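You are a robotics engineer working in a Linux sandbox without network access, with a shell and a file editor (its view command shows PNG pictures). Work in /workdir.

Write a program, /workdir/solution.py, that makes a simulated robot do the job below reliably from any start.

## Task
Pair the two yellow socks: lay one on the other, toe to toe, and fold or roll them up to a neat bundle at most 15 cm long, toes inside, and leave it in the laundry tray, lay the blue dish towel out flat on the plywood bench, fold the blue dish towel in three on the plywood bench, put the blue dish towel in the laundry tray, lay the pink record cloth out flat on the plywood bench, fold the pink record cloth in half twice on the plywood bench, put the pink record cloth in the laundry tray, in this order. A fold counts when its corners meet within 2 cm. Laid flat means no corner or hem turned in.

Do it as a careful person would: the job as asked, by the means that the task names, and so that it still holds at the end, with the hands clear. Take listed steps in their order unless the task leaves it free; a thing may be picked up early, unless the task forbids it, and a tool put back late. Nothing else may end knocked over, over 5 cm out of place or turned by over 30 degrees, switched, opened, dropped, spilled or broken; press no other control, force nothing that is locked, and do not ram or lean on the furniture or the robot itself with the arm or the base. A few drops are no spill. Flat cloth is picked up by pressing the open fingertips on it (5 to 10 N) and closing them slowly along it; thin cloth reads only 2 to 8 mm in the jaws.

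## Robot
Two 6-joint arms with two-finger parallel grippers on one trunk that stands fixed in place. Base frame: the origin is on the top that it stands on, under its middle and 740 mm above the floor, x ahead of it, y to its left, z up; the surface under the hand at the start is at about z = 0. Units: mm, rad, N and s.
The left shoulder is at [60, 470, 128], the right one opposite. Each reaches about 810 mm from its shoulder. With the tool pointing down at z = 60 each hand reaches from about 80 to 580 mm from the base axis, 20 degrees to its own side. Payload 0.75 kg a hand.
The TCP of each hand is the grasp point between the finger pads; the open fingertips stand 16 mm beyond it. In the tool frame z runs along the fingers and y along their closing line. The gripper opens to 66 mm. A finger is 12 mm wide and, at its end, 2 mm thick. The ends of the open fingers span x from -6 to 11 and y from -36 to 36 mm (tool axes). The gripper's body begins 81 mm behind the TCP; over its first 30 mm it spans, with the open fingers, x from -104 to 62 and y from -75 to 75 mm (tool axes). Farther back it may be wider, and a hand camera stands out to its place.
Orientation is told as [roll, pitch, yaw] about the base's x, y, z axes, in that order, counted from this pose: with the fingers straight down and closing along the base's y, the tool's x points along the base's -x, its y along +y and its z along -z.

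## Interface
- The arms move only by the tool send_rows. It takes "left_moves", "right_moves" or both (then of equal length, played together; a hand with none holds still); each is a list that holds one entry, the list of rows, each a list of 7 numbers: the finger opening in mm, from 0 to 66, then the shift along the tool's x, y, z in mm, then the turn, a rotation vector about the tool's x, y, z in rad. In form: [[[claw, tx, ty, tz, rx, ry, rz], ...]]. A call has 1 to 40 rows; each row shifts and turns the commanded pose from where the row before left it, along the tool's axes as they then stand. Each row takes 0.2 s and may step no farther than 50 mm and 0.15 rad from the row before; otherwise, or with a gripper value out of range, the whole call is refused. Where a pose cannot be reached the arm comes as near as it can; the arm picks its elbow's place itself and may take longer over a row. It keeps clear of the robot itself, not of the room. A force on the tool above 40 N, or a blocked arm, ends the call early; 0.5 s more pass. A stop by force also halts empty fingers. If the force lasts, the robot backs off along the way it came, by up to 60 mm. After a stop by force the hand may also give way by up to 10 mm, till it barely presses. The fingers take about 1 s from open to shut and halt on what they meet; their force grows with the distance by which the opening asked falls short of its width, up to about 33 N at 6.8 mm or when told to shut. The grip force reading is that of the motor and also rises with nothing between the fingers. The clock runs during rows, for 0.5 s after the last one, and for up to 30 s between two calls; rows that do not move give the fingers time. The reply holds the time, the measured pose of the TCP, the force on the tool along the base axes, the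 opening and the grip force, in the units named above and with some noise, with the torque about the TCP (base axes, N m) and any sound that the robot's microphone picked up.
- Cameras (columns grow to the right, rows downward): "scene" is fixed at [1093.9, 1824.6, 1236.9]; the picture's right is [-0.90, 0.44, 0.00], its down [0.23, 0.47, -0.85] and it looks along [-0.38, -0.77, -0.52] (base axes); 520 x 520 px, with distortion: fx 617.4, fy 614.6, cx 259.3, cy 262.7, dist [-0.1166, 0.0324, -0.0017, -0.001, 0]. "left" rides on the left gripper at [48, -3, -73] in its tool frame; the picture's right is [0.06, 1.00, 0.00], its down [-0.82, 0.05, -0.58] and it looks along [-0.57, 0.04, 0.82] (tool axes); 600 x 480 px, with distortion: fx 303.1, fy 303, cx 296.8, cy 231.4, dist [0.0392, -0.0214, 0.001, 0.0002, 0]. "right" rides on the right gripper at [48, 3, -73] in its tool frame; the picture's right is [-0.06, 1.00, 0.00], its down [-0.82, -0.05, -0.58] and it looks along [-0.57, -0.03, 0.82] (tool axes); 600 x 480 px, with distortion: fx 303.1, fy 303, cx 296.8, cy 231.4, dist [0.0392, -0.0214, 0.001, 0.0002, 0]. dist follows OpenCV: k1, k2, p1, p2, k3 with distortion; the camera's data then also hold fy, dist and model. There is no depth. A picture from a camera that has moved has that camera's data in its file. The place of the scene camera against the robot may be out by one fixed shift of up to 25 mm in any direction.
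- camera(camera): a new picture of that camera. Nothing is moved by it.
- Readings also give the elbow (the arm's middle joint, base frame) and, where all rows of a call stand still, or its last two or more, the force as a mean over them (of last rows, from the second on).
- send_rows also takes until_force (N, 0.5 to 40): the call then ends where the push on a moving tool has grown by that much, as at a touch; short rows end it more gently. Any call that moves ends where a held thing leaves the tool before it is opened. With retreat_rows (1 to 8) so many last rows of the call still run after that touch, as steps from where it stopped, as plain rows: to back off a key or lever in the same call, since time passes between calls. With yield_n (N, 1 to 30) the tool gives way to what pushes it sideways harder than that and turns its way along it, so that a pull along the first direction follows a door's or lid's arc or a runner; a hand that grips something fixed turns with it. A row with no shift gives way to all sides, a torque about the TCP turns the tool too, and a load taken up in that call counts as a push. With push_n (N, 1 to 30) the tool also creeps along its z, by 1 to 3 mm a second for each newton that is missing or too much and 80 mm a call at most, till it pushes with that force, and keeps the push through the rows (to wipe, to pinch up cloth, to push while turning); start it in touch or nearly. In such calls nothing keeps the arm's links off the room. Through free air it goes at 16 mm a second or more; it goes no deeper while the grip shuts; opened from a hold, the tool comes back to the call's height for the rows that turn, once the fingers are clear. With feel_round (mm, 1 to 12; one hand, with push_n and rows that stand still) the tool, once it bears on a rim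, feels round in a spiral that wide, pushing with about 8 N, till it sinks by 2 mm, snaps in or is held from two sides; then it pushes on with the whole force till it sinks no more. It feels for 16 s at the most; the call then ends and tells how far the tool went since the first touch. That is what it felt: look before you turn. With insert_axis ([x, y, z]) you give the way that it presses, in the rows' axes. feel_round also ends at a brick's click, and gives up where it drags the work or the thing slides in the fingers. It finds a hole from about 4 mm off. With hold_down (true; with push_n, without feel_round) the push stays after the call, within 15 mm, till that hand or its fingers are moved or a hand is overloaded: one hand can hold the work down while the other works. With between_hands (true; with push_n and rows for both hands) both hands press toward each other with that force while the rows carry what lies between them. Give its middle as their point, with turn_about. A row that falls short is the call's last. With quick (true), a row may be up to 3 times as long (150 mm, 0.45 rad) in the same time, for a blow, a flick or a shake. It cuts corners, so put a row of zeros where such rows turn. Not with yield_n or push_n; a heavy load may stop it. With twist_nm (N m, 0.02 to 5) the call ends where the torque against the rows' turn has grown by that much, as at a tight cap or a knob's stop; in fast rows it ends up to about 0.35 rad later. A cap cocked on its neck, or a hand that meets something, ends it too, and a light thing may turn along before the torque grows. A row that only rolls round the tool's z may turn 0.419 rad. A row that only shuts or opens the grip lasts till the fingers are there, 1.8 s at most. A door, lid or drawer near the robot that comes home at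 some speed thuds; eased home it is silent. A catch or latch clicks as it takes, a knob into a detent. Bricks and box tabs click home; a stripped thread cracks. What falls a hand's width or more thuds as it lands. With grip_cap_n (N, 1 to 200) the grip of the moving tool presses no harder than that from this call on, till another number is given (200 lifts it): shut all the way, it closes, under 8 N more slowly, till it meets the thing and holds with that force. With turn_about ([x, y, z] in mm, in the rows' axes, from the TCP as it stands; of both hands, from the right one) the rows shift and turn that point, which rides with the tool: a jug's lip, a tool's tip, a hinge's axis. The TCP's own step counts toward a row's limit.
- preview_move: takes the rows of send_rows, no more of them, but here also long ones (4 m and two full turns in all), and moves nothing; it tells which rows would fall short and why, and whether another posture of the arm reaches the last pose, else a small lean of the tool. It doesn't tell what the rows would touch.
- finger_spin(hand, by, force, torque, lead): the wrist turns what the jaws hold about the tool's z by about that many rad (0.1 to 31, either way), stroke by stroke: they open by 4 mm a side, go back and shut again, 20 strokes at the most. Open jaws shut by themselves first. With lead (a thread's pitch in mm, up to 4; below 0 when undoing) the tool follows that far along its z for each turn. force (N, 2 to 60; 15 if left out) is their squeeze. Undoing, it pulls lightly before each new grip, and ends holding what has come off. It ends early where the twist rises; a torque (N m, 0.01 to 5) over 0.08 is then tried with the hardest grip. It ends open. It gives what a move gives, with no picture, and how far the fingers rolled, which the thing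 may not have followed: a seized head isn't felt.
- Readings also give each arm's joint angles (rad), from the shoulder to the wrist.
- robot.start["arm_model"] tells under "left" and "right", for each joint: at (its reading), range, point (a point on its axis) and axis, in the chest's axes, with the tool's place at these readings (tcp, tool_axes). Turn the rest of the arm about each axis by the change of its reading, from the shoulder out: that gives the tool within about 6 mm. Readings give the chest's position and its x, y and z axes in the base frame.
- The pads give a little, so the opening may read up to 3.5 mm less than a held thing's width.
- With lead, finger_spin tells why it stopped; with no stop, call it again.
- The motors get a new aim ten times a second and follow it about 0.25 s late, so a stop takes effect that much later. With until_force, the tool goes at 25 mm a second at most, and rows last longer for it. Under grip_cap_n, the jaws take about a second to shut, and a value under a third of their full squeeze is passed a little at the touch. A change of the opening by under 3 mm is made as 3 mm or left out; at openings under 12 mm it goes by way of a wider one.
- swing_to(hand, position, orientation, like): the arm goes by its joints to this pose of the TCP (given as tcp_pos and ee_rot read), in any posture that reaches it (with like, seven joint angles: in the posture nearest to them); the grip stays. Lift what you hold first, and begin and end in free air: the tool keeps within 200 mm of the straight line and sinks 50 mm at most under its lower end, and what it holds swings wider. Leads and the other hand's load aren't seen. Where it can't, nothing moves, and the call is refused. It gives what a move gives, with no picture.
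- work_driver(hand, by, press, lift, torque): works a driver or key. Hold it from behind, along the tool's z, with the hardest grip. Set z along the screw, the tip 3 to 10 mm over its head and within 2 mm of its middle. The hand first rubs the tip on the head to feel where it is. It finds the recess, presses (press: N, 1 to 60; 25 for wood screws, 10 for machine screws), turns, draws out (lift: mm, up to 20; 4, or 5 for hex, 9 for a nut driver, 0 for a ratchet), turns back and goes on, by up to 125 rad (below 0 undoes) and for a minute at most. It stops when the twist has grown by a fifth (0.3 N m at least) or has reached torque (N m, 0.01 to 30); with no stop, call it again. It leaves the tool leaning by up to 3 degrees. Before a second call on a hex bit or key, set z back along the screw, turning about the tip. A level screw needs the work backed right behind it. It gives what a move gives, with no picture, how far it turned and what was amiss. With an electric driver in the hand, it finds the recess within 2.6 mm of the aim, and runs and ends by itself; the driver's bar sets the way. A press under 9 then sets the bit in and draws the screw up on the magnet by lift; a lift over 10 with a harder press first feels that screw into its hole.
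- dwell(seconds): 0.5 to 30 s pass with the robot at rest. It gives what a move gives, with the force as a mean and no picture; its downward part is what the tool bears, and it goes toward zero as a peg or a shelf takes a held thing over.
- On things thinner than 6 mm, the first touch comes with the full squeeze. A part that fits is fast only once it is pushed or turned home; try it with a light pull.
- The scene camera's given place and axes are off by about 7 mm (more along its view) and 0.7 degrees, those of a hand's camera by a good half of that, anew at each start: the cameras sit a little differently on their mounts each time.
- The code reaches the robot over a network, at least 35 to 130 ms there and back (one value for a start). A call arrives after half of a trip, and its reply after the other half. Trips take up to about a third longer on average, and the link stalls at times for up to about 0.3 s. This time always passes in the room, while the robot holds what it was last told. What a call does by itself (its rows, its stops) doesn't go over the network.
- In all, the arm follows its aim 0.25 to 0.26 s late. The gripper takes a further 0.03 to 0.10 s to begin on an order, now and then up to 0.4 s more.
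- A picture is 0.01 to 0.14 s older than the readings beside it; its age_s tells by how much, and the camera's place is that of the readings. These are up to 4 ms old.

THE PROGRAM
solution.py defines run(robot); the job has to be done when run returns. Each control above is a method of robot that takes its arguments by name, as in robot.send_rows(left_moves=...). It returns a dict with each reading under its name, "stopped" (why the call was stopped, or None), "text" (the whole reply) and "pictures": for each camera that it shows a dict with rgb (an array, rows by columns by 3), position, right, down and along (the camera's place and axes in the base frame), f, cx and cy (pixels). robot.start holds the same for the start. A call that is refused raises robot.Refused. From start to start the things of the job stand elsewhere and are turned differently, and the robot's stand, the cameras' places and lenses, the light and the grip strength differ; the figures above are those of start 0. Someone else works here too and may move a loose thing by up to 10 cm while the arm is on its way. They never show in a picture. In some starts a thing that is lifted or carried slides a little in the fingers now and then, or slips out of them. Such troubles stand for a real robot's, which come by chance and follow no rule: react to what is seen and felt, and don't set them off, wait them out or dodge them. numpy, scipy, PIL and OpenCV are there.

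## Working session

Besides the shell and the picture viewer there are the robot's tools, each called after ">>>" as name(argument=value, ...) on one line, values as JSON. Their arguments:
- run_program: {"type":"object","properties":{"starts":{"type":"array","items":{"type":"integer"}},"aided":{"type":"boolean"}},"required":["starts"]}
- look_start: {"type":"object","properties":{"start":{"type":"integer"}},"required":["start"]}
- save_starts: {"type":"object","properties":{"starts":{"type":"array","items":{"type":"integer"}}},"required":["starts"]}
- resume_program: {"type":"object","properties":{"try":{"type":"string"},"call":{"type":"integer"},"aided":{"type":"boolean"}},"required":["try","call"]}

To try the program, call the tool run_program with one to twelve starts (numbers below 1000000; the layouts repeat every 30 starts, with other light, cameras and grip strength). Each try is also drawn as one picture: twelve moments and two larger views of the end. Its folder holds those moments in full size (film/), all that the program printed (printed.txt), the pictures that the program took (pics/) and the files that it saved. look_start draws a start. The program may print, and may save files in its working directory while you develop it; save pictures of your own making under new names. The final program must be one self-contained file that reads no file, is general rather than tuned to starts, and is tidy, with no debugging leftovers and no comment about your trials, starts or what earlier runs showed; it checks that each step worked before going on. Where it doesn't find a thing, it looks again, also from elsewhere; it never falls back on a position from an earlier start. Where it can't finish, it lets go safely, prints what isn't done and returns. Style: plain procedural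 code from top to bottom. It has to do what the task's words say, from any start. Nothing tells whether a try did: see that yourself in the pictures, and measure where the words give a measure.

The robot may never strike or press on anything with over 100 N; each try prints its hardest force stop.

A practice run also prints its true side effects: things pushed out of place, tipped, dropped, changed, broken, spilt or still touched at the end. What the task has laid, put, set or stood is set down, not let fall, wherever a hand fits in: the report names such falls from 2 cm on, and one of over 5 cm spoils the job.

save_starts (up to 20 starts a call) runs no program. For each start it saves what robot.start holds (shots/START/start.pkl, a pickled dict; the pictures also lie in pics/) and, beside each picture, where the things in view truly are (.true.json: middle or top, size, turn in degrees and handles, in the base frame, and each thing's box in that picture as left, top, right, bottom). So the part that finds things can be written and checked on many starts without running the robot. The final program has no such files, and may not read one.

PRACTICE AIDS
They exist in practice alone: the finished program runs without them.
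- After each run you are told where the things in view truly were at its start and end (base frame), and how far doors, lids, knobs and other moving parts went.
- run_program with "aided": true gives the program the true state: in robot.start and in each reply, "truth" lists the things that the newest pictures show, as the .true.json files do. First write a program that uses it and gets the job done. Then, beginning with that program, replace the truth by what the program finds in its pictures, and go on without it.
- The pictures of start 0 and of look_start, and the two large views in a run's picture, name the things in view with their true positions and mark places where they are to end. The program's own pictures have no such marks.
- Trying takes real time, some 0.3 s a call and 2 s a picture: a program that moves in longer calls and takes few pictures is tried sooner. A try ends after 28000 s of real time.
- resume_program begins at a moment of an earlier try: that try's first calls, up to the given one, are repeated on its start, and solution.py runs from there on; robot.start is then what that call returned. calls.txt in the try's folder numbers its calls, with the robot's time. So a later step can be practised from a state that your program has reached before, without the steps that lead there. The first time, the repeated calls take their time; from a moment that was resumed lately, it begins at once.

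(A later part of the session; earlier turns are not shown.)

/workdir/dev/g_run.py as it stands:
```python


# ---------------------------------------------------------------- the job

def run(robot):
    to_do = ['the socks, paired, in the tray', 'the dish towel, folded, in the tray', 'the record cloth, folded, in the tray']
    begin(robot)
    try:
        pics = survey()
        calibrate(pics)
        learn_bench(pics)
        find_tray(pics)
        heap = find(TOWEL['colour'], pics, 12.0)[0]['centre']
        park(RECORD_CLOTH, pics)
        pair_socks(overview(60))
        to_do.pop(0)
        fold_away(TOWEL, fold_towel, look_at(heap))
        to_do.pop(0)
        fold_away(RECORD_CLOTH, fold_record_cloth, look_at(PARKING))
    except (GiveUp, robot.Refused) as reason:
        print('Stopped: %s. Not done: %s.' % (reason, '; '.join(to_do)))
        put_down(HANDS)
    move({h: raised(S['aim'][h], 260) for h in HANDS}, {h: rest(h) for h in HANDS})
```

```bash
cd /workdir/dev; ls; wc -l a_arm.py b_cam.py d_see.py c_hand.py e_cloth.py f_sock.py g_run.py; cat a_arm.py
```

```text
a_arm.py
b_cam.py
b_cam2.py
ba.py
ba1.pkl
ba10.pkl
ba3.pkl
ba5.pkl
ba7.pkl
ba9.pkl
base0.py
base1.py
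build.py
c_hand.py
cal2.py
crop.py
cu.py
d_see.py
dry.py
e_cloth.py
ed.py
f1.py
f2.py
f3.py
f4.py
f_sock.py
fl.py
ft.py
fv.py
g_run.py
lays.py
lw.py
mont.py
mos.py
off.py
old1
old10
old11
old12
old2
old3
old4
old5
old6
old7
old8
old9
old_c_hand.py
old_x4_solution.py
ov.py
ov2.py
pk.py
qv.py
r.sh
r1.py
r2.py
r3.py
ref.json
ref1.pkl
ref10.pkl
ref3.pkl
ref5.pkl
ref7.pkl
ref9.pkl
res.sh
rv.py
seq.py
t1.py
t10.py
t11.py
t12.py
t13.py
t14.py
t15.py
t16.py
t17.py
t18.py
t19.py
t2.py
t20.py
t21.py
t22.py
t23.py
t24.py
t25.py
t3.py
t4.py
t5.py
t6.py
t7.py
t8.py
t9.py
tips.py
tl.py
views.py
x1.py
x10.py
x11.py
x12.py
x13.py
x14.py
x15.py
x16.py
x17.py
x2.py
x3.py
x4.py
x5.py
x6.py
x7.py
x8.py
x9.py
x_common.py
z_dev.py
  287 a_arm.py
  139 b_cam.py
  252 d_see.py
  531 c_hand.py
  448 e_cloth.py
  254 f_sock.py
   23 g_run.py
 1934 total
from itertools import permutations, product, takewhile

import numpy as np
import cv2
from scipy import ndimage
from scipy.spatial.transform import Rotation

# ---------------------------------------------------------------- the arms

HANDS = ('left', 'right')
SIDE = {'left': 1.0, 'right': -1.0}
UPPER_ARM, ELBOW_BEND, FOREARM, HAND = 305.94, 0.1974, 300.0, 199.7
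DOWN = np.diag([-1.0, 1.0, -1.0])
TIP = np.array([3.0, 0.0, 16.0])
OPEN = 66.0
TIME_LIMIT = 1700.0

S = {}


class GiveUp(Exception):
    """A step cannot be finished."""


def attempts(count):
    """Counts tries at a step, for as long as there is time."""
    return takewhile(lambda attempt: S['last']['time_s'] < TIME_LIMIT, range(count))


def vec(*values):
    return np.array(values, float)


def norm(v):
    return float(np.linalg.norm(v))


def unit(v):
    return np.asarray(v, float) / (norm(v) + 1e-9)


def heading(angle):
    return vec(np.cos(angle), np.sin(angle))


def angle_of(v):
    return float(np.arctan2(v[1], v[0]))


def across(v):
    return vec(-v[1], v[0])


def cross(a, b):
    return a[..., 0] * b[..., 1] - a[..., 1] * b[..., 0]


def wrap(angle):
    return (angle + np.pi) % (2 * np.pi) - np.pi


def turned(v, angle):
    return rot_z(angle)[:2, :2] @ v


def rot_z(a):
    c, s = np.cos(a), np.sin(a)
    return np.array([[c, -s, 0], [s, c, 0], [0, 0, 1.0]])


def rot_y(a):
    c, s = np.cos(a), np.sin(a)
    return np.array([[c, 0, s], [0, 1.0, 0], [-s, 0, c]])


def rot_vec(v):
    return cv2.Rodrigues(np.asarray(v, float))[0]


def forward(hand, q):
    """Place and axes of the TCP for six joint angles."""
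    turn = rot_z(q[0])
    fore = turn @ rot_y(q[1] + q[2])
    axes = fore @ rot_z(q[3]) @ rot_y(q[4]) @ rot_z(q[5])
    upper = (turn @ rot_y(q[1] + ELBOW_BEND))[:, 2]
    return S['shoulder'][hand] + UPPER_ARM * upper + FOREARM * fore[:, 2] + HAND * axes[:, 2], axes


def inverse(hand, tcp, axes):
    """Joint angles for a TCP pose, or None where the wrist is out of reach."""
    w = tcp - HAND * axes[:, 2] - S['shoulder'][hand]
    d = norm(w)
    if not 100 < d < UPPER_ARM + FOREARM - 2:
        return None
    turn, slope = np.arctan2(w[1], w[0]), np.arctan2(np.hypot(w[0], w[1]), w[2])
    lift = slope - np.arccos((UPPER_ARM ** 2 + d * d - FOREARM ** 2) / (2 * UPPER_ARM * d)) - ELBOW_BEND
    fore = slope + np.arccos((FOREARM ** 2 + d * d - UPPER_ARM ** 2) / (2 * FOREARM * d))
    m = (rot_z(turn) @ rot_y(fore)).T @ axes
    return vec(turn, lift, fore - lift, np.arctan2(m[1, 2], m[0, 2]),
               np.arccos(np.clip(m[2, 2], -1, 1)), np.arctan2(m[2, 1], -m[2, 0]))


def mirror(hand):
    return vec(-SIDE[hand], 1, 1, -SIDE[hand], 1, -SIDE[hand])


def joint_readings(hand):
    return np.delete(S['last'][hand + '_joint angles'], 2) * mirror(hand)


def read_pose(hand):
    last = S['last']
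    return vec(*last[hand + '_tcp_pos']), Rotation.from_euler('xyz', last[hand + '_ee_rot']).as_matrix() @ DOWN


# A pose is [x, y, z, yaw, lean x, lean y]: where the fingertips are, which way the hand's camera
# faces, and how far (rad) the fingers tilt from straight down toward +x and +y.

def pose(xy, z, yaw, lean=(0, 0)):
    return vec(xy[0], xy[1], z, yaw, lean[0], lean[1])


def raised(p, z):
    return pose(p, z, p[3], p[4:])


def shifted(p, by):
    return pose(p[:2] + by, p[2], p[3], p[4:])


def frame_of(p):
    axes = rot_vec([p[5], -p[4], 0]) @ rot_z(p[3]) @ DOWN
    return p[:3] - axes @ TIP, axes


def backed(p, by):
    """A pose drawn back along the fingers."""
    return p - np.r_[by * frame_of(p)[1][:, 2], 0, 0, 0]


def pose_of(hand, tcp, axes):
    z = axes[:, 2]
    lean = unit(z[:2]) * np.arccos(np.clip(-z[2], -1, 1))
    level = rot_vec([lean[1], -lean[0], 0]).T @ axes
    tip = tcp + axes @ TIP
    out = bearing(hand, tip)
    return pose(tip, tip[2], out + wrap(angle_of(-level[:, 0]) - out), lean)


def bearing(hand, xy):
    """The direction from a hand's shoulder to a place."""
    return angle_of(np.asarray(xy[:2]) - S['shoulder'][hand][:2])


def distance(hand, xy):
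    return norm(np.asarray(xy[:2]) - S['shoulder'][hand][:2])


def motor_angles(hand, p):
    """What the motors must read for the fingertips to be truly at a pose; None if they cannot."""
    q = inverse(hand, *frame_of(p))
    if q is None:
        return None
    q = q - S['error'][hand][:6]
    fits = -1.7 < q[1] < 1.2 and 0.55 < q[2] < 3.0 and abs(q[3]) < 1.6 and 0.15 < q[4] < 2.16 and abs(q[5]) < 3.02
    return q if fits else None


def within_reach(hand, p, way, most=1.5):
    """The pose with as little further lean along `way` as brings it in reach, or None."""
    for extra in np.arange(0, most, 0.03):
        trial = p + np.r_[0, 0, 0, 0, way * extra]
        if motor_angles(hand, trial) is not None:
            return trial
    return None


def where(hand):
    """The true pose of the fingertips, from the motors and the calibration."""
    return pose_of(hand, *forward(hand, joint_readings(hand) + S['error'][hand][:6]))


def motor_frame(hand, p):
    """What the TCP must read for the fingertips to be at a pose, leaning more or turning less if need be; else None."""
    out = bearing(hand, p)
    for way in (1, -1):
        for limit in (2.9, 2.6, 2.3):
            near = within_reach(hand, pose(p, p[2], out + np.clip(p[3] - out, -limit, limit), p[4:]), way * heading(out))
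            if near is not None:
                return forward(hand, motor_angles(hand, near))
    return None


def step_between(a, b):
    return np.r_[a[1].T @ (b[0] - a[0]), cv2.Rodrigues(a[1].T @ b[1])[0].ravel()]


def split(a, b, parts):
    """The step from one frame to another, as so many rows."""
    turn = step_between(a, b)[3:] / parts
    frames = [(a[0] + (b[0] - a[0]) * k / parts, a[1] @ rot_vec(turn * k)) for k in range(parts + 1)]
    return [step_between(u, v) for u, v in zip(frames, frames[1:])]


def move(*legs, **options):
    """Plays legs one after the other; returns False if they are out of reach or the robot stopped on the way.

    A leg is a dict: under a hand's name its next pose, 'grip' the openings by hand,
    'speed' in mm/s and 'rows' the least number of rows.
    """
    hands = [h for h in HANDS if any(h in leg or h in leg.get('grip', {}) for leg in legs)]
    if any(leg.get('speed', 0) > 245 for leg in legs):
        options['quick'] = True
    longest, widest = (148, 0.44) if 'quick' in options else (49, 0.147)
    rows = {h: [] for h in hands}
    aim, sent, grip = dict(S['aim']), dict(S['sent']), dict(S['grip'])
    for leg in legs:
        goal = {h: leg.get(h, aim[h]) for h in hands}
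        opening = {h: leg.get('grip', {}).get(h, grip[h]) for h in hands}
        way = max(norm(goal[h][:3] - aim[h][:3]) for h in hands)
        turn = max(norm(goal[h][3:] - aim[h][3:]) for h in hands)
        count = int(max(leg.get('rows', 1), np.ceil(way / (0.2 * leg.get('speed', 230))), np.ceil(1.1 * turn / widest)))
        for share in np.arange(1, count + 1) / count:
            frame = {h: motor_frame(h, aim[h] + share * (goal[h] - aim[h])) if h in leg else sent[h] for h in hands}
            if None in frame.values():
                log('RES unreachable', aim, goal)  #DEV
                return False
            steps = [step_between(sent[h], frame[h]) for h in hands]
            parts = 1 + int(max(max(norm(s[:3]) / longest, norm(s[3:]) / widest) for s in steps))
            for h in hands:
                width = grip[h] + share * (opening[h] - grip[h])
                rows[h] += [np.round(np.r_[width, s], 6).tolist() for s in split(sent[h], frame[h], parts)]
                sent[h] = frame[h]
        aim.update(goal)
        grip.update(opening)
    for first in range(0, len(rows[hands[0]]), 40):
        S['last'] = S['robot'].send_rows(**{h + '_moves': [rows[h][first:first + 40]] for h in hands}, **options)
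        trace_move(hands, sent, len(rows[hands[0]]))  #DEV
        if S['last']['stopped'] or 'out of reach' in S['last']['text']:
            for h in hands:
                take_stock(h, 0 in (S['grip'][h], grip[h]))
                if joint_readings(h)[2] < ELBOW_BEND + 0.05:
                    bend_elbow(h)
            return False
    S['aim'], S['sent'], S['grip'] = aim, sent, grip
    return True


def take_stock(hand, told_to_shut=False):
    """Starts the bookkeeping of commands anew from the readings."""
    S['aim'][hand], S['sent'][hand] = where(hand), read_pose(hand)
    opening = S['last'][hand + '_opening']
    S['grip'][hand] = 0.0 if told_to_shut and opening < 24 else float(np.clip(opening, 0.1, OPEN))


def realign(hand):
    """Sends a hand to its commanded pose anew and by its joints, since the robot shifts that while it keeps up a push."""
    tcp, axes = S['sent'][hand]
    q = inverse(hand, tcp, axes)
    like = np.insert((joint_readings(hand) if q is None else q) * mirror(hand), 2, 0.0)
    try:
        S['last'] = S['robot'].swing_to(hand=hand, position=tcp.tolist(), like=like.tolist(),
                                        orientation=Rotation.from_matrix(axes @ DOWN).as_euler('xyz').tolist())
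        trace_move([hand], S['sent'], 0)  #DEV
    except S['robot'].Refused:
        take_stock(hand, S['grip'][hand] == 0)


def bend_elbow(hand):
    """Frees an arm whose elbow has snapped through at full stretch."""
    p = S['aim'][hand]
    p = raised(shifted(p, -60 * heading(bearing(hand, p))), max(p[2], 100))
    log('RES elbow', hand)  #DEV
    if motor_frame(hand, p):
        S['aim'][hand], S['sent'][hand] = p, motor_frame(hand, p)
        realign(hand)


def begin(robot):
    S.clear()
    S.update(robot=robot, last=robot.start, aim={}, sent={}, grip={}, doubted=False,
             floor=dict.fromkeys(HANDS, 2.0), roll=dict.fromkeys(HANDS, 0.0), error={h: np.zeros(12) for h in HANDS})
    chest = vec(*robot.start['chest position'])
    S['shoulder'] = {h: chest + robot.start['arm_model'][h]['point'][1] for h in HANDS}
    for hand in HANDS:
        take_stock(hand)
```

```bash
cd /workdir/dev; cat c_hand.py
```

```text
# ---------------------------------------------------------------- going places and looking

SURVEY = [(0.15, -0.15, 1.45, 0, 1.85, 0.15), (0.2, -0.5, 2.0, 0, 1.2, -0.3), (0.7, 0.1, 1.5, 0, 1.55, 0.6),
          (0.5, 0.1, 0.9, 0, 2.1, -0.8), (0.85, 0.15, 0.65, 0, 2.05, 0), (0.6, 0.35, 0.9, 0, 1.9, 0.9),
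          (0.6, 0.12, 0.92, 0.7, 1.87, 0.98)]
FAST, REACH = 480, 715


def other(hand):
    return HANDS[1 - HANDS.index(hand)]


def posture(hand, q):
    """The pose for joint angles of the right arm, mirrored for the left."""
    return pose_of(hand, *forward(hand, q * mirror(hand)))


def rest(hand):
    return pose((270, SIDE[hand] * 440), 260, -SIDE[hand] * 0.3)


def travel(goals, opening=OPEN):
    """Takes empty hands up and over to their poses, another hand out of the way; returns whether they got there."""
    goals = dict(goals)
    for hand in HANDS:
        if hand not in goals and norm(S['aim'][hand][:2] - goals[other(hand)][:2]) < 420:
            goals[hand] = rest(hand)
    for attempt in range(4):
        up = {h: raised(S['aim'][h], 110) for h in goals if S['aim'][h][2] < 100 and norm((S['aim'][h] - goals[h])[:2]) > 60}
        legs = [{**up, 'speed': 350}] if up else []
        if attempt > 1:
            legs.append({h: rest(h) for h in HANDS})
        if move(*legs, {**goals, 'grip': dict.fromkeys(goals, opening), 'speed': FAST}, {'rows': 1}):
            return True
    log('RES travel failed', goals)  #DEV
    return False


def look(goals):
    travel(goals)
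    pics = [snap(h) for h in goals]
    keep('look', pics)  #DEV
    return pics


def survey():
    """Pictures of the whole bench, from poses that differ enough to calibrate on."""
    pics = []
    for q in SURVEY:
        travel({h: posture(h, q) for h in HANDS})
        pics += [snap(h) for h in HANDS]
    return pics


def overview(y=0.0):
    """Pictures of a strip of the bench, 40 cm wide and from front to back."""
    return look({h: pose((370, y + SIDE[h] * 215), 340, -SIDE[h] * np.pi / 2, (0.08, -SIDE[h] * 0.17)) for h in HANDS})


def look_at(xy):
    """A picture of a place from above, by the nearer hand."""
    hand = min(HANDS, key=lambda h: distance(h, xy))
    out = bearing(hand, xy)
    xy = S['shoulder'][hand][:2] + np.clip(distance(hand, xy), 260, 800) * heading(out)
    for lean in np.arange(0, 1.3, 0.05):
        goal = pose(xy - (35 + 320 * np.sin(lean)) * heading(out), 320 * np.cos(lean), out, lean * heading(out))
        goal[0] = max(goal[0], 170)
        if motor_angles(hand, goal) is not None:
            break
    return look({hand: goal})


def find(colour, pics, height=2.0, most=1):
    """The largest patches of a colour; takes more pictures till they are found and seen all round."""
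    for attempt in range(6):
        found = patches(pics, colour, height)[:most]
        if not found or found[0]['area'] < 6000:
            pics = survey()
            continue
        hidden = [(s['line'][~s['seen']], s['centre']) for s in found if (~s['seen']).sum() > 8]
        if not hidden or attempt > 3:
            keep('find', pics)  #DEV
            return found
        points, centre = hidden[0]
        first = points[np.random.default_rng(attempt).integers(len(points))]
        place = points[np.linalg.norm(points - first, axis=1) < 120].mean(0)
        pics = pics + look_at(place + 40 * unit(place - centre))
    raise GiveUp('nothing %s is to be seen' % colour)


def tray_pictures():
    """Pictures of both halves of the tray."""
    centre = in_tray(-50, 0)
    if centre[1] < 250:
        return overview(centre[1])
    return [look({'left': pose(centre + vec(0, 55 * way), 360, way * np.pi / 2, (0.12, 0))})[0] for way in (1, -1)]


def find_tray(pics):
    for attempt in range(3):
        tray = fit_tray(pics)
        if tray:
            S['tray'] = tray
            return
        pics = survey()
    raise GiveUp('the laundry tray is not to be seen')


def move_tray(centre, out):
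    """Takes the tray by its left wall and slides it, by way of the far left, till it is seen at a place with its axis along `out`."""
    def wall(centre, out):
        return pose(centre + 14 * out + (TRAY_SIZE[1] / 2 - 2) * across(out), TRAY_RIM - 17 + S['floor']['left'], angle_of(out))
    for attempt in range(5):
        if norm(S['tray']['centre'] - centre) < 25 and S['tray']['out'] @ out > 0.98:
            return
        grip = wall(S['tray']['centre'], S['tray']['out'])
        if travel({'left': raised(grip, 70)}, 40) and move({'left': grip, 'speed': 80}, {'rows': 1}):
            grip[2] += grip[2] - where('left')[2]
            move({'left': grip, 'grip': {'left': 0}, 'rows': 5}, {'rows': 2})
            log('RES wall', state('left'), where('left') - grip)  #DEV
            if holds('left'):
                path = np.maximum(S['tray']['centre'], centre), centre
                move(*[{'left': raised(wall(xy, out), grip[2]), 'speed': 130} for xy in path], {'rows': 2})
                S['tray'] = dict(S['tray'], centre=S['tray']['centre'] + (where('left') - grip)[:2])
        let_go(['left'], 30)
        find_tray(tray_pictures())
    raise GiveUp('the laundry tray does not go where it should')


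def fetch_tray(centre):
    """Slides the tray to a place, and notes where it belongs."""
    find_tray(tray_pictures())
    if 'home' not in S or norm(S['tray']['centre'] - S['home']['centre']) > 35:
        S['home'] = S['tray']
    move_tray(centre, vec(1, 0))


def put_tray_back():
    move_tray(S['home']['centre'], S['home']['out'])


# ---------------------------------------------------------------- where and how to stand on a cloth

# A grip is the place where one fingertip stands on the cloth, and the way from the cloth's edge to that place.
DEPTH, INSET, PIN, RIM_GAP = 35.0, 16.0, 26.0, 24.0


def stance(hand, xy, yaw, lean=(0, 0), facing=0.0):
    """A pose on the bench, in reach, with the closing line level and as nearly square to `yaw` as can be.

    Of the two ways round it takes the one nearer to `facing`, and of `lean` the part that keeps the line level.
    """
    out = bearing(hand, xy)
    xy = S['shoulder'][hand][:2] + np.clip(distance(hand, xy), 150, REACH) * heading(out)
    spare = (18 + 18 * max(np.sin(out - yaw), 0)) * heading(out)
    for share in np.linspace(1, 0, 11):
        ahead = out + share * wrap(2 * (yaw - out)) / 2
        way, behind = heading(ahead), out + wrap(ahead + np.pi - out)
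        turn = behind if np.cos(ahead - facing) < 0 and abs(behind - out) < 2.6 else ahead
        found = within_reach(hand, pose(xy + spare, 0, turn, way * (way @ lean)), way, 1 - 0.25 * share - way @ lean)
        if found is not None:
            break
    else:
        found = pose(xy + spare, 0, out)
    return raised(shifted(found, -spare), TRAY_FLOOR * (beyond_rim(xy, S['tray']) < 0))


def lean_for(gap):
    """How far two hands lean toward each other, so that their bodies stay clear at this distance."""
    return float(np.clip(0.18 + (215 - gap) / 190, 0.18, 0.7))


def stances(grips, turns=None):
    """The poses for grips, such that the hands can go on to turn by so much."""
    poses = {}
    for hand, (at, inward) in grips.items():
        span = grips.get(other(hand), grips[hand])[0] - at
        facing = (bearing(hand, at) - SIDE[hand] - turns[hand]) / 2 if turns else S['aim'][hand][3]
        poses[hand] = stance(hand, at, angle_of(inward) + np.pi / 2, lean_for(norm(span)) * unit(span), facing)
    return poses


def wrist_gap(grips, turn):
    """How far the two wrists stay apart while they look at these grips."""
    left, right = (backed(p, 300) for p in stances(grips, dict.fromkeys(HANDS, turn)).values())
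    return norm((left - right)[:2])


def clears_rim(grip, opening=OPEN):
    gaps = beyond_rim(grip[0] - np.outer([0, opening], grip[1]), S['tray'])
    return gaps.min() > RIM_GAP or gaps.max() < -RIM_GAP


def off_rim(grip, opening=OPEN):
    """The grip, moved deeper into the cloth where a finger would meet the tray's rim; None if that is no help."""
    deeper = [(grip[0] + more * grip[1], grip[1]) for more in range(0, 50, 4)]
    return next((g for g in deeper if clears_rim(g, opening)), None)


def effort(hand, grip):
    """How awkward a grip is for a hand: nought in easy reach, infinite out of reach."""
    at, inward = grip
    if distance(hand, at) > REACH or not clears_rim(grip, 56):
        return np.inf
    p = stance(hand, at, angle_of(inward) + np.pi / 2)
    cramped = max(0, 220 - distance(hand, at)) / 30 + max(0, 150 - at[0]) / 15
    return norm(p[4:]) + 5 * abs(heading(p[3]) @ inward) + cramped


def handier(grip):
    return min(HANDS, key=lambda h: (effort(h, grip) + distance(h, grip[0]) / 1000, distance(h, grip[0])))


def moved_to(hand, xy, z, turn=0.0):
    """A hand's present pose, moved to a place and turned as far as its wrist allows."""
    out = bearing(hand, xy)
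    return pose(xy, z, out + np.clip(S['aim'][hand][3] + turn - out, -2.7, 2.7))


# ---------------------------------------------------------------- pinching and stroking

# A try at a pinch: how much the closing line is tilted, how much farther in it is set, and how hard it is pressed.
TRIES = [(0.0, 0, 7), (0.04, 6, 10), (-0.035, 10, 10)]


def holds(hand):
    return S['grip'][hand] == 0 and S['last'][hand + '_opening'] > 0.4


def press(targets, above, force=7):
    """Sets the fingertips down on their places with a light force; returns False if they met something higher."""
    move({**{h: raised(p, above + S['floor'][h]) for h, p in targets.items()}, 'speed': 300})
    aims = {h: shifted(p, (p - where(h))[:2] - 3 * heading(bearing(h, p))) for h, p in targets.items()}
    depth = {h: S['floor'][h] + targets[h][2] - 2.5 - force / 2 for h in targets}
    for attempt in range(6):
        move({**{h: raised(aims[h], depth[h]) for h in targets}, 'speed': 100}, {'rows': 1})
        light = [h for h in targets if S['last'][h + '_contact_force'][2] < force]
        if not light:
            break
        for h in light:
            depth[h] -= 4
    heights = {h: where(h)[2] - p[2] for h, p in targets.items()}
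    if max(heights.values()) > 27:
        log('RES high', heights)  #DEV
        return False
    S['floor'].update({h: float(np.clip(z, -10, 8)) for h, z in heights.items()})
    return True


def levelled(hand, p):
    """A pose, tilted along its closing line by what the hand has been found to need for both fingertips to touch."""
    return tilted(p, S['roll'][hand] * across(heading(p[3])))


def jaw(pin, way, opening, pile):
    """The pose with one fingertip on a pile of this height at `pin`, and the other on the bench behind it."""
    opening = max(opening, 1.7 * pile, 11 * (pile > 0))
    tilt = np.arcsin(pile / (opening + 1e-9))
    return raised(tilted(shifted(pin, -opening / 2 * np.cos(tilt) * way), tilt * way), pin[2] + pile / 2)


def sweep_up(pins, ways, opening, top, pile, force):
    """Sets one finger of each hand on its pin and sweeps the cloth up against it with the other, along `ways`."""
    starts = {h: jaw(p, ways[h], opening, pile) for h, p in pins.items()}
    above = {h: raised(p, top + 60) for h, p in starts.items()}
    if not (move({**above, 'grip': dict.fromkeys(pins, opening), 'speed': FAST}) and press(starts, top + 16, force)):
        return False
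    info = {h: f"err={(where(h) - starts[h])[:2].round(0)} z={where(h)[2]:.0f} F={S['last'][h + '_contact_force'][2]}" for h in pins}  #DEV
    legs = [{**{h: S['aim'][h] - starts[h] + jaw(p, ways[h], width, pile) for h, p in pins.items()},
             'grip': dict.fromkeys(pins, width)} for width in np.linspace(opening, 0, 7 + int(pile / 3))[1:]]
    lifted = {h: raised(jaw(shifted(p, 15 * ways[h]), ways[h], 0, pile), p[2] + S['floor'][h] + pile + 30) for h, p in pins.items()}
    lift = {**lifted, 'speed': 70}, {'rows': 1}
    if not move(*legs, {'rows': 2}, *lift):
        move({'grip': dict.fromkeys(pins, 0)}, *lift)
    log('RES pinch', opening, force, pile, {h: info[h] + f" -> {state(h)} lean={pins[h][4:]} roll={S['roll'][h]:.3f}" for h in pins})  #DEV
    return True


def pinch(shape, targets, inward, opening, top, pile, tries):
    """Pinches a thing at the targets; a hand that comes up empty makes the next of the tries."""
    closing = {h: across(heading(p[3])) for h, p in targets.items()}
    sense = {h: np.sign(closing[h] @ inward[h]) for h in targets}
    empty = list(targets)
    for tilt, inset, force in tries:
        trials = {}
        for hand in empty:
            p, along = levelled(hand, targets[hand]), heading(targets[hand][3])
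            p = shifted(p, inset * along * np.sign(along @ (shape['centre'] - p[:2])))
            trials[hand] = tilted(p, tilt * sense[hand] * closing[hand])
        if not sweep_up(trials, {h: sense[h] * closing[h] for h in empty}, opening, top, pile, force):
            break
        for hand in filter(holds, empty):
            S['roll'][hand] = float(np.clip(S['roll'][hand] + 0.5 * tilt * sense[hand] * (top == 0), -0.05, 0.05))
        empty = [h for h in targets if not holds(h)]
        if not empty:
            return True
    return False


def sight(shape, poses, grips):
    """By hand, how far a close look along the fingers shows a thing's outline from where it was; None if it has moved."""
    pics = look({h: backed(p, 150) for h, p in poses.items()})
    drifts = {pic['hand']: drift(shape, pic, grips[pic['hand']][0]) for pic in pics}
    S['doubted'] = not S['doubted'] and any(d is None for d in drifts.values())
    if S['doubted']: log('RES doubted')  #DEV
    return None if S['doubted'] else {h: vec(0, 0) if d is None else d for h, d in drifts.items()}


def take(shape, grips, turns, opening=52, top=0, pile=0.0, tries=TRIES):
    """Looks closely once more and pinches a thing; returns what the look showed if every hand has it, else None.

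    `top` is how high it may stand, `pile` how thick its layers are when pressed.
    """
    targets = stances(grips, turns)
    drifts = sight(shape, {h: raised(p, top) for h, p in targets.items()}, grips)
    if drifts:
        targets = {h: shifted(p, drifts[h]) for h, p in targets.items()}
        if pinch(shape, targets, {h: grips[h][1] for h in grips}, opening, top, pile, tries):
            return drifts
        put_down(grips)
    return None


def tilted(p, by):
    return p + np.r_[0, 0, 0, 0, by]


def stroke(grips, top=0):
    """Pins cloth with one finger and opens the other outward over it, which lays a curled hem or corner down."""
    grips = {h: off_rim(grip) for h, grip in grips.items() if off_rim(grip) and distance(h, grip[0]) < REACH}
    starts = {h: tilted(levelled(h, p), -0.03 * grips[h][1]) for h, p in stances(grips).items()}
    if grips and travel({h: raised(p, top + 60) for h, p in starts.items()}, 4) and press(starts, top + 22):
        ends = {h: raised(shifted(S['aim'][h], -31 * grips[h][1]), S['aim'][h][2] + 1) for h in grips}
        move({**ends, 'grip': dict.fromkeys(grips, OPEN), 'rows': 7}, {'rows': 1},
             {**{h: raised(p, top + 60) for h, p in ends.items()}, 'speed': 150})


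def slide(at, turn, goal):
    """Presses the right hand's open fingertips on a folded cloth, turns it by so much and draws it to a place."""
    start = levelled('right', pose(at, 0, -turn / 2))
    if travel({'right': raised(start, 80)}, 58) and press({'right': start}, 28, 5):
        aim = S['aim']['right']
        stations = [at, goal] if abs(turn) > 0.8 else [goal]
        move(*[{'right': levelled('right', pose(xy + aim[:2] - at, aim[2], turn / 2)), 'speed': 130} for xy in stations], {'rows': 1}, push_n=6)
    move({'right': raised(S['aim']['right'], 80), 'speed': 150})
    realign('right')


def pull_apart(grips, by):
    """Presses a cloth down at two grips and draws them so much farther apart."""
    def gap():
        return norm((where('left') - where('right'))[:2])
    starts = stances(grips)
    if travel({h: raised(p, 70) for h, p in starts.items()}, 12) and press(starts, 22):
        goal = gap() + by
        for attempt in range(3):
            if goal - gap() > 2:
                move({**{h: shifted(S['aim'][h], (gap() - goal) / 2 * grips[h][1]) for h in HANDS}, 'speed': 25}, {'rows': 1})
        log('RES pulled', round(by), round(gap() - goal))  #DEV
    move({**{h: raised(S['aim'][h], 70) for h in HANDS}, 'speed': 150})


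# ---------------------------------------------------------------- carrying and letting go

def carry(*legs):
    """Moves with cloth in the hands; returns False as soon as a hand has lost it or cannot go on."""
    hands = [h for h in HANDS if any(h in leg for leg in legs)]
    for attempt in range(4):
        if not all(holds(h) for h in hands):
            break
        if move(*legs):
            return all(holds(h) for h in hands)
        gaps = [sum(norm(leg[h][:3] - S['aim'][h][:3]) for h in hands if h in leg) or np.inf for leg in legs]
        legs = legs[int(np.argmin(gaps)):]
    log('RES lost', {h: state(h) for h in hands})  #DEV
    return False


def let_go(hands, opening, brush=None):
    """Opens the fingers and draws them off upward, aslant as far as they are tilted along their closing line.

    With a way to `brush` they first pass low over what they held, so that a hem cannot fall back on the cloth.
    """
    low, above = {}, {}
    for hand in hands:
        p, closing = S['aim'][hand], across(heading(S['aim'][hand][3]))
        aslant = closing * (closing @ p[4:])
        if brush is not None:
            low[hand] = p = tilted(raised(shifted(p, 48 * brush), p[2] + 13), -aslant)
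        above[hand] = raised(shifted(p, -55 * aslant * (brush is None)), p[2] + 60)
    for attempt in range(3):
        if move({'grip': dict.fromkeys(hands, opening)}, *[{**low, 'speed': 100}] * bool(low), {**above, 'speed': 200}):
            break


def put_down(hands):
    """Lowers whatever the hands still hold where they are, and lets go."""
    low = {h: raised(S['aim'][h], min(S['aim'][h][2], 45)) for h in hands if holds(h)}
    if low:
        move({**low, 'speed': 150})
    let_go(hands, 50)


def set_down(legs, places, opening, brush=None):
    """Carries cloth along the legs and the last bit down to its places, making up for the sag of the arms, and lets go."""
    if carry(*legs):
        sag = {h: np.r_[(where(h) - S['aim'][h])[:3], 0, 0, 0] for h in places}
        if carry({**{h: raised(p, p[2] + S['floor'][h]) - sag[h] for h, p in places.items()}, 'speed': 100}):
            log('RES down', {h: (where(h) - p)[:3].round(0) for h, p in places.items()})  #DEV
            if D.get('peek'): peek('down', places); note('laid down', 'pink')  #DEV
            let_go(places, opening, brush)
            return True
    put_down(places)
    return False


def hoist(goals):
    """The legs that take held cloth to the poses, rising first; two hands keep their distance while they turn."""
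    legs = []
    for share, rise in ((0.1, 0.45), (0.35, 0.85), (0.68, 1), (1, 1)):
        leg = {h: S['aim'][h] + vec(share, share, rise, share, share, share) * (p - S['aim'][h]) for h, p in goals.items()}
        if len(leg) == 2:
            before, span, after = ((poses['left'] - poses['right'])[:2] for poses in (S['aim'], leg, goals))
            short = (1 - share) * norm(before) + share * norm(after) - norm(span)
            leg = {h: shifted(p, SIDE[h] * short / 2 * unit(span)) for h, p in leg.items()}
        legs.append({**leg, 'speed': 330})
    return legs


def hand_gap():
    return norm((S['aim']['left'] - S['aim']['right'])[:2])


def stretch(most):
    """Draws the hands apart till the cloth between them is taut; returns the distance at which it just is."""
    def apart(by):
        return {h: shifted(S['aim'][h], vec(0, SIDE[h] * by / 2)) for h in HANDS}
    gap = hand_gap()
    # The first bit takes up the friction of the joints, which would pass for the pull of the cloth.
    move({**apart(14), 'speed': 40})
    f0 = [S['last'][h + '_contact_force'][1] for h in HANDS]  #DEV
    move(apart(max(most - gap, 20)), until_force=5)
    log('RES stretch', round(gap), round(hand_gap()), f0, [S['last'][h + '_contact_force'][1] for h in HANDS], [state(h) for h in HANDS], str(S['last']['stopped'])[:30])  #DEV
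    return max(gap, hand_gap() - 20)


def spread(places, run, hang, opening=26, brush=None, glide=0.0):
    """Lets held cloth hang, then lays it out by sinking along `run` to the places, and lets go.

    With a `glide` it first sinks only a little over that distance, so that the hem is swept back as it lands.
    """
    def stage(left, z):
        return {h: raised(shifted(p, -left * unit(run)), p[2] + z) for h, p in places.items()}
    far = norm(run)
    landing = [stage(far + glide - 8, hang + 8), stage(0.85 * far, 0.75 * hang)] if glide else [stage(0.76 * far, 0.93 * hang)]
    legs = [{'rows': 2}, *landing, stage(0.43 * far, (0.5 if glide else 0.6) * hang), stage(35, min(48, 0.35 * hang)), stage(10, 18)]
    return set_down(hoist(stage(far + glide, hang + 35)) + legs, places, opening, brush)


def leaning_back(hand, p, way):
    """A pose with the fingers pointing back against `way` as far as can be, so that a hem let go falls forward."""
    trials = (tilted(p, -lean * way) for lean in np.arange(0.6, 0, -0.05))
    return next((t for t in trials if motor_angles(hand, raised(t, 40)) is not None and motor_angles(hand, t) is not None), p)


def flip(places, opening=26):
    """Folds the held edge over to the places, along a path on which the cloth hangs without pulling."""
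    starts = S['aim']
    half = np.mean([norm((places[h] - starts[h])[:2]) for h in places]) / 2
    legs = [{**{h: raised(starts[h] + share * (p - starts[h]), p[2] + 18 + rise * half) for h, p in places.items()}, 'speed': 170}
            for share, rise in ((0.12, 0.25), (0.36, 0.64), (0.5, 0.7), (0.66, 0.58), (0.95, 0.05))]
    return set_down(legs, places, opening)


# ---------------------------------------------------------------- taking hold of a heap or a pile

def tip_grip(shape, tip):
    body = GRID[shape['mask']]
    inward = unit(body[np.linalg.norm(body - tip, axis=1) < 55].mean(0) - tip)
    return tip + (DEPTH + 3) * inward, inward


def middle_grips(shape):
    """Grips round about the middle of a patch."""
    room = ndimage.distance_transform_edt(shape['mask'])
    middle = GRID[np.unravel_index((room - np.linalg.norm(GRID - shape['centre'], axis=-1) / 20).argmax(), room.shape)]
    return [(middle + 25 * heading(a), heading(a)) for a in np.arange(8) * np.pi / 4]


def best_tip(shape, hands, shun=()):
    """The hand and the grip for the tip that juts out most, and lies far from the places to shun."""
    far = np.linalg.norm(shape['line'] - shape['centre'], axis=1)
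    corners, options = corners_of(shape), [(-8, grip) for grip in middle_grips(shape)]
    for i in np.nonzero(far == ndimage.maximum_filter1d(far, 31, mode='wrap'))[0]:
        grip = tip_grip(shape, shape['line'][i])
        flaw = min([c['flaw'] for c in corners if norm(c['at'] - shape['line'][i]) < 15] + [8])
        options.append((far[i] / 30 - flaw / 4 + min([norm(grip[0] - p) for p in shun], default=0) / 60, off_rim(grip) or grip))
    others = ndimage.binary_dilation(shape['all'] & ~shape['mask'], iterations=7)
    options = [(effort(hand, grip) + 4 * rank - gain + 5 * others[cell_of(grip[0] - 58 * grip[1])], hand, grip)
               for gain, grip in options for rank, hand in enumerate(hands)]
    cost, hand, grip = min(options, key=lambda option: option[0])
    if cost == np.inf:
        raise GiveUp('the %s thing lies out of reach' % shape['colour'])
    return hand, grip


def trail(shape, hand, grip, goal, run, hang):
    """Lifts a thing by one grip and draws it out over the bench, the held tip first."""
    way = unit(run)
    turn = wrap(angle_of(-way) - angle_of(grip[1]))
    log('RES trail', hand, grip, goal)  #DEV
    if not (take(shape, {hand: grip}, {hand: turn}, 58, top=30) and spread({hand: moved_to(hand, goal, 8, turn)}, run, hang, 30)):
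        return False
    behind = goal - 15 * way, -way
    stroke({hand if effort(hand, behind) < 1 else handier(behind): behind}, 10)
    return True


def end_grip(shape, way, depth):
    """A grip in the middle of the end from which `way` leads into a folded thing, and the length behind it."""
    inward, body = axis_of(shape, way), GRID[shape['mask']]
    along = body @ inward
    middle = body[along < along.min() + 2 * depth].mean(0)
    along = along[np.abs(cross(body - middle, inward)) < 12]
    return (middle + (along.min() + depth - middle @ inward) * inward, inward), np.ptp(along) - depth


def lies_in_tray(shape):
    return beyond_rim(shape['line'], S['tray']).max() < 6
```

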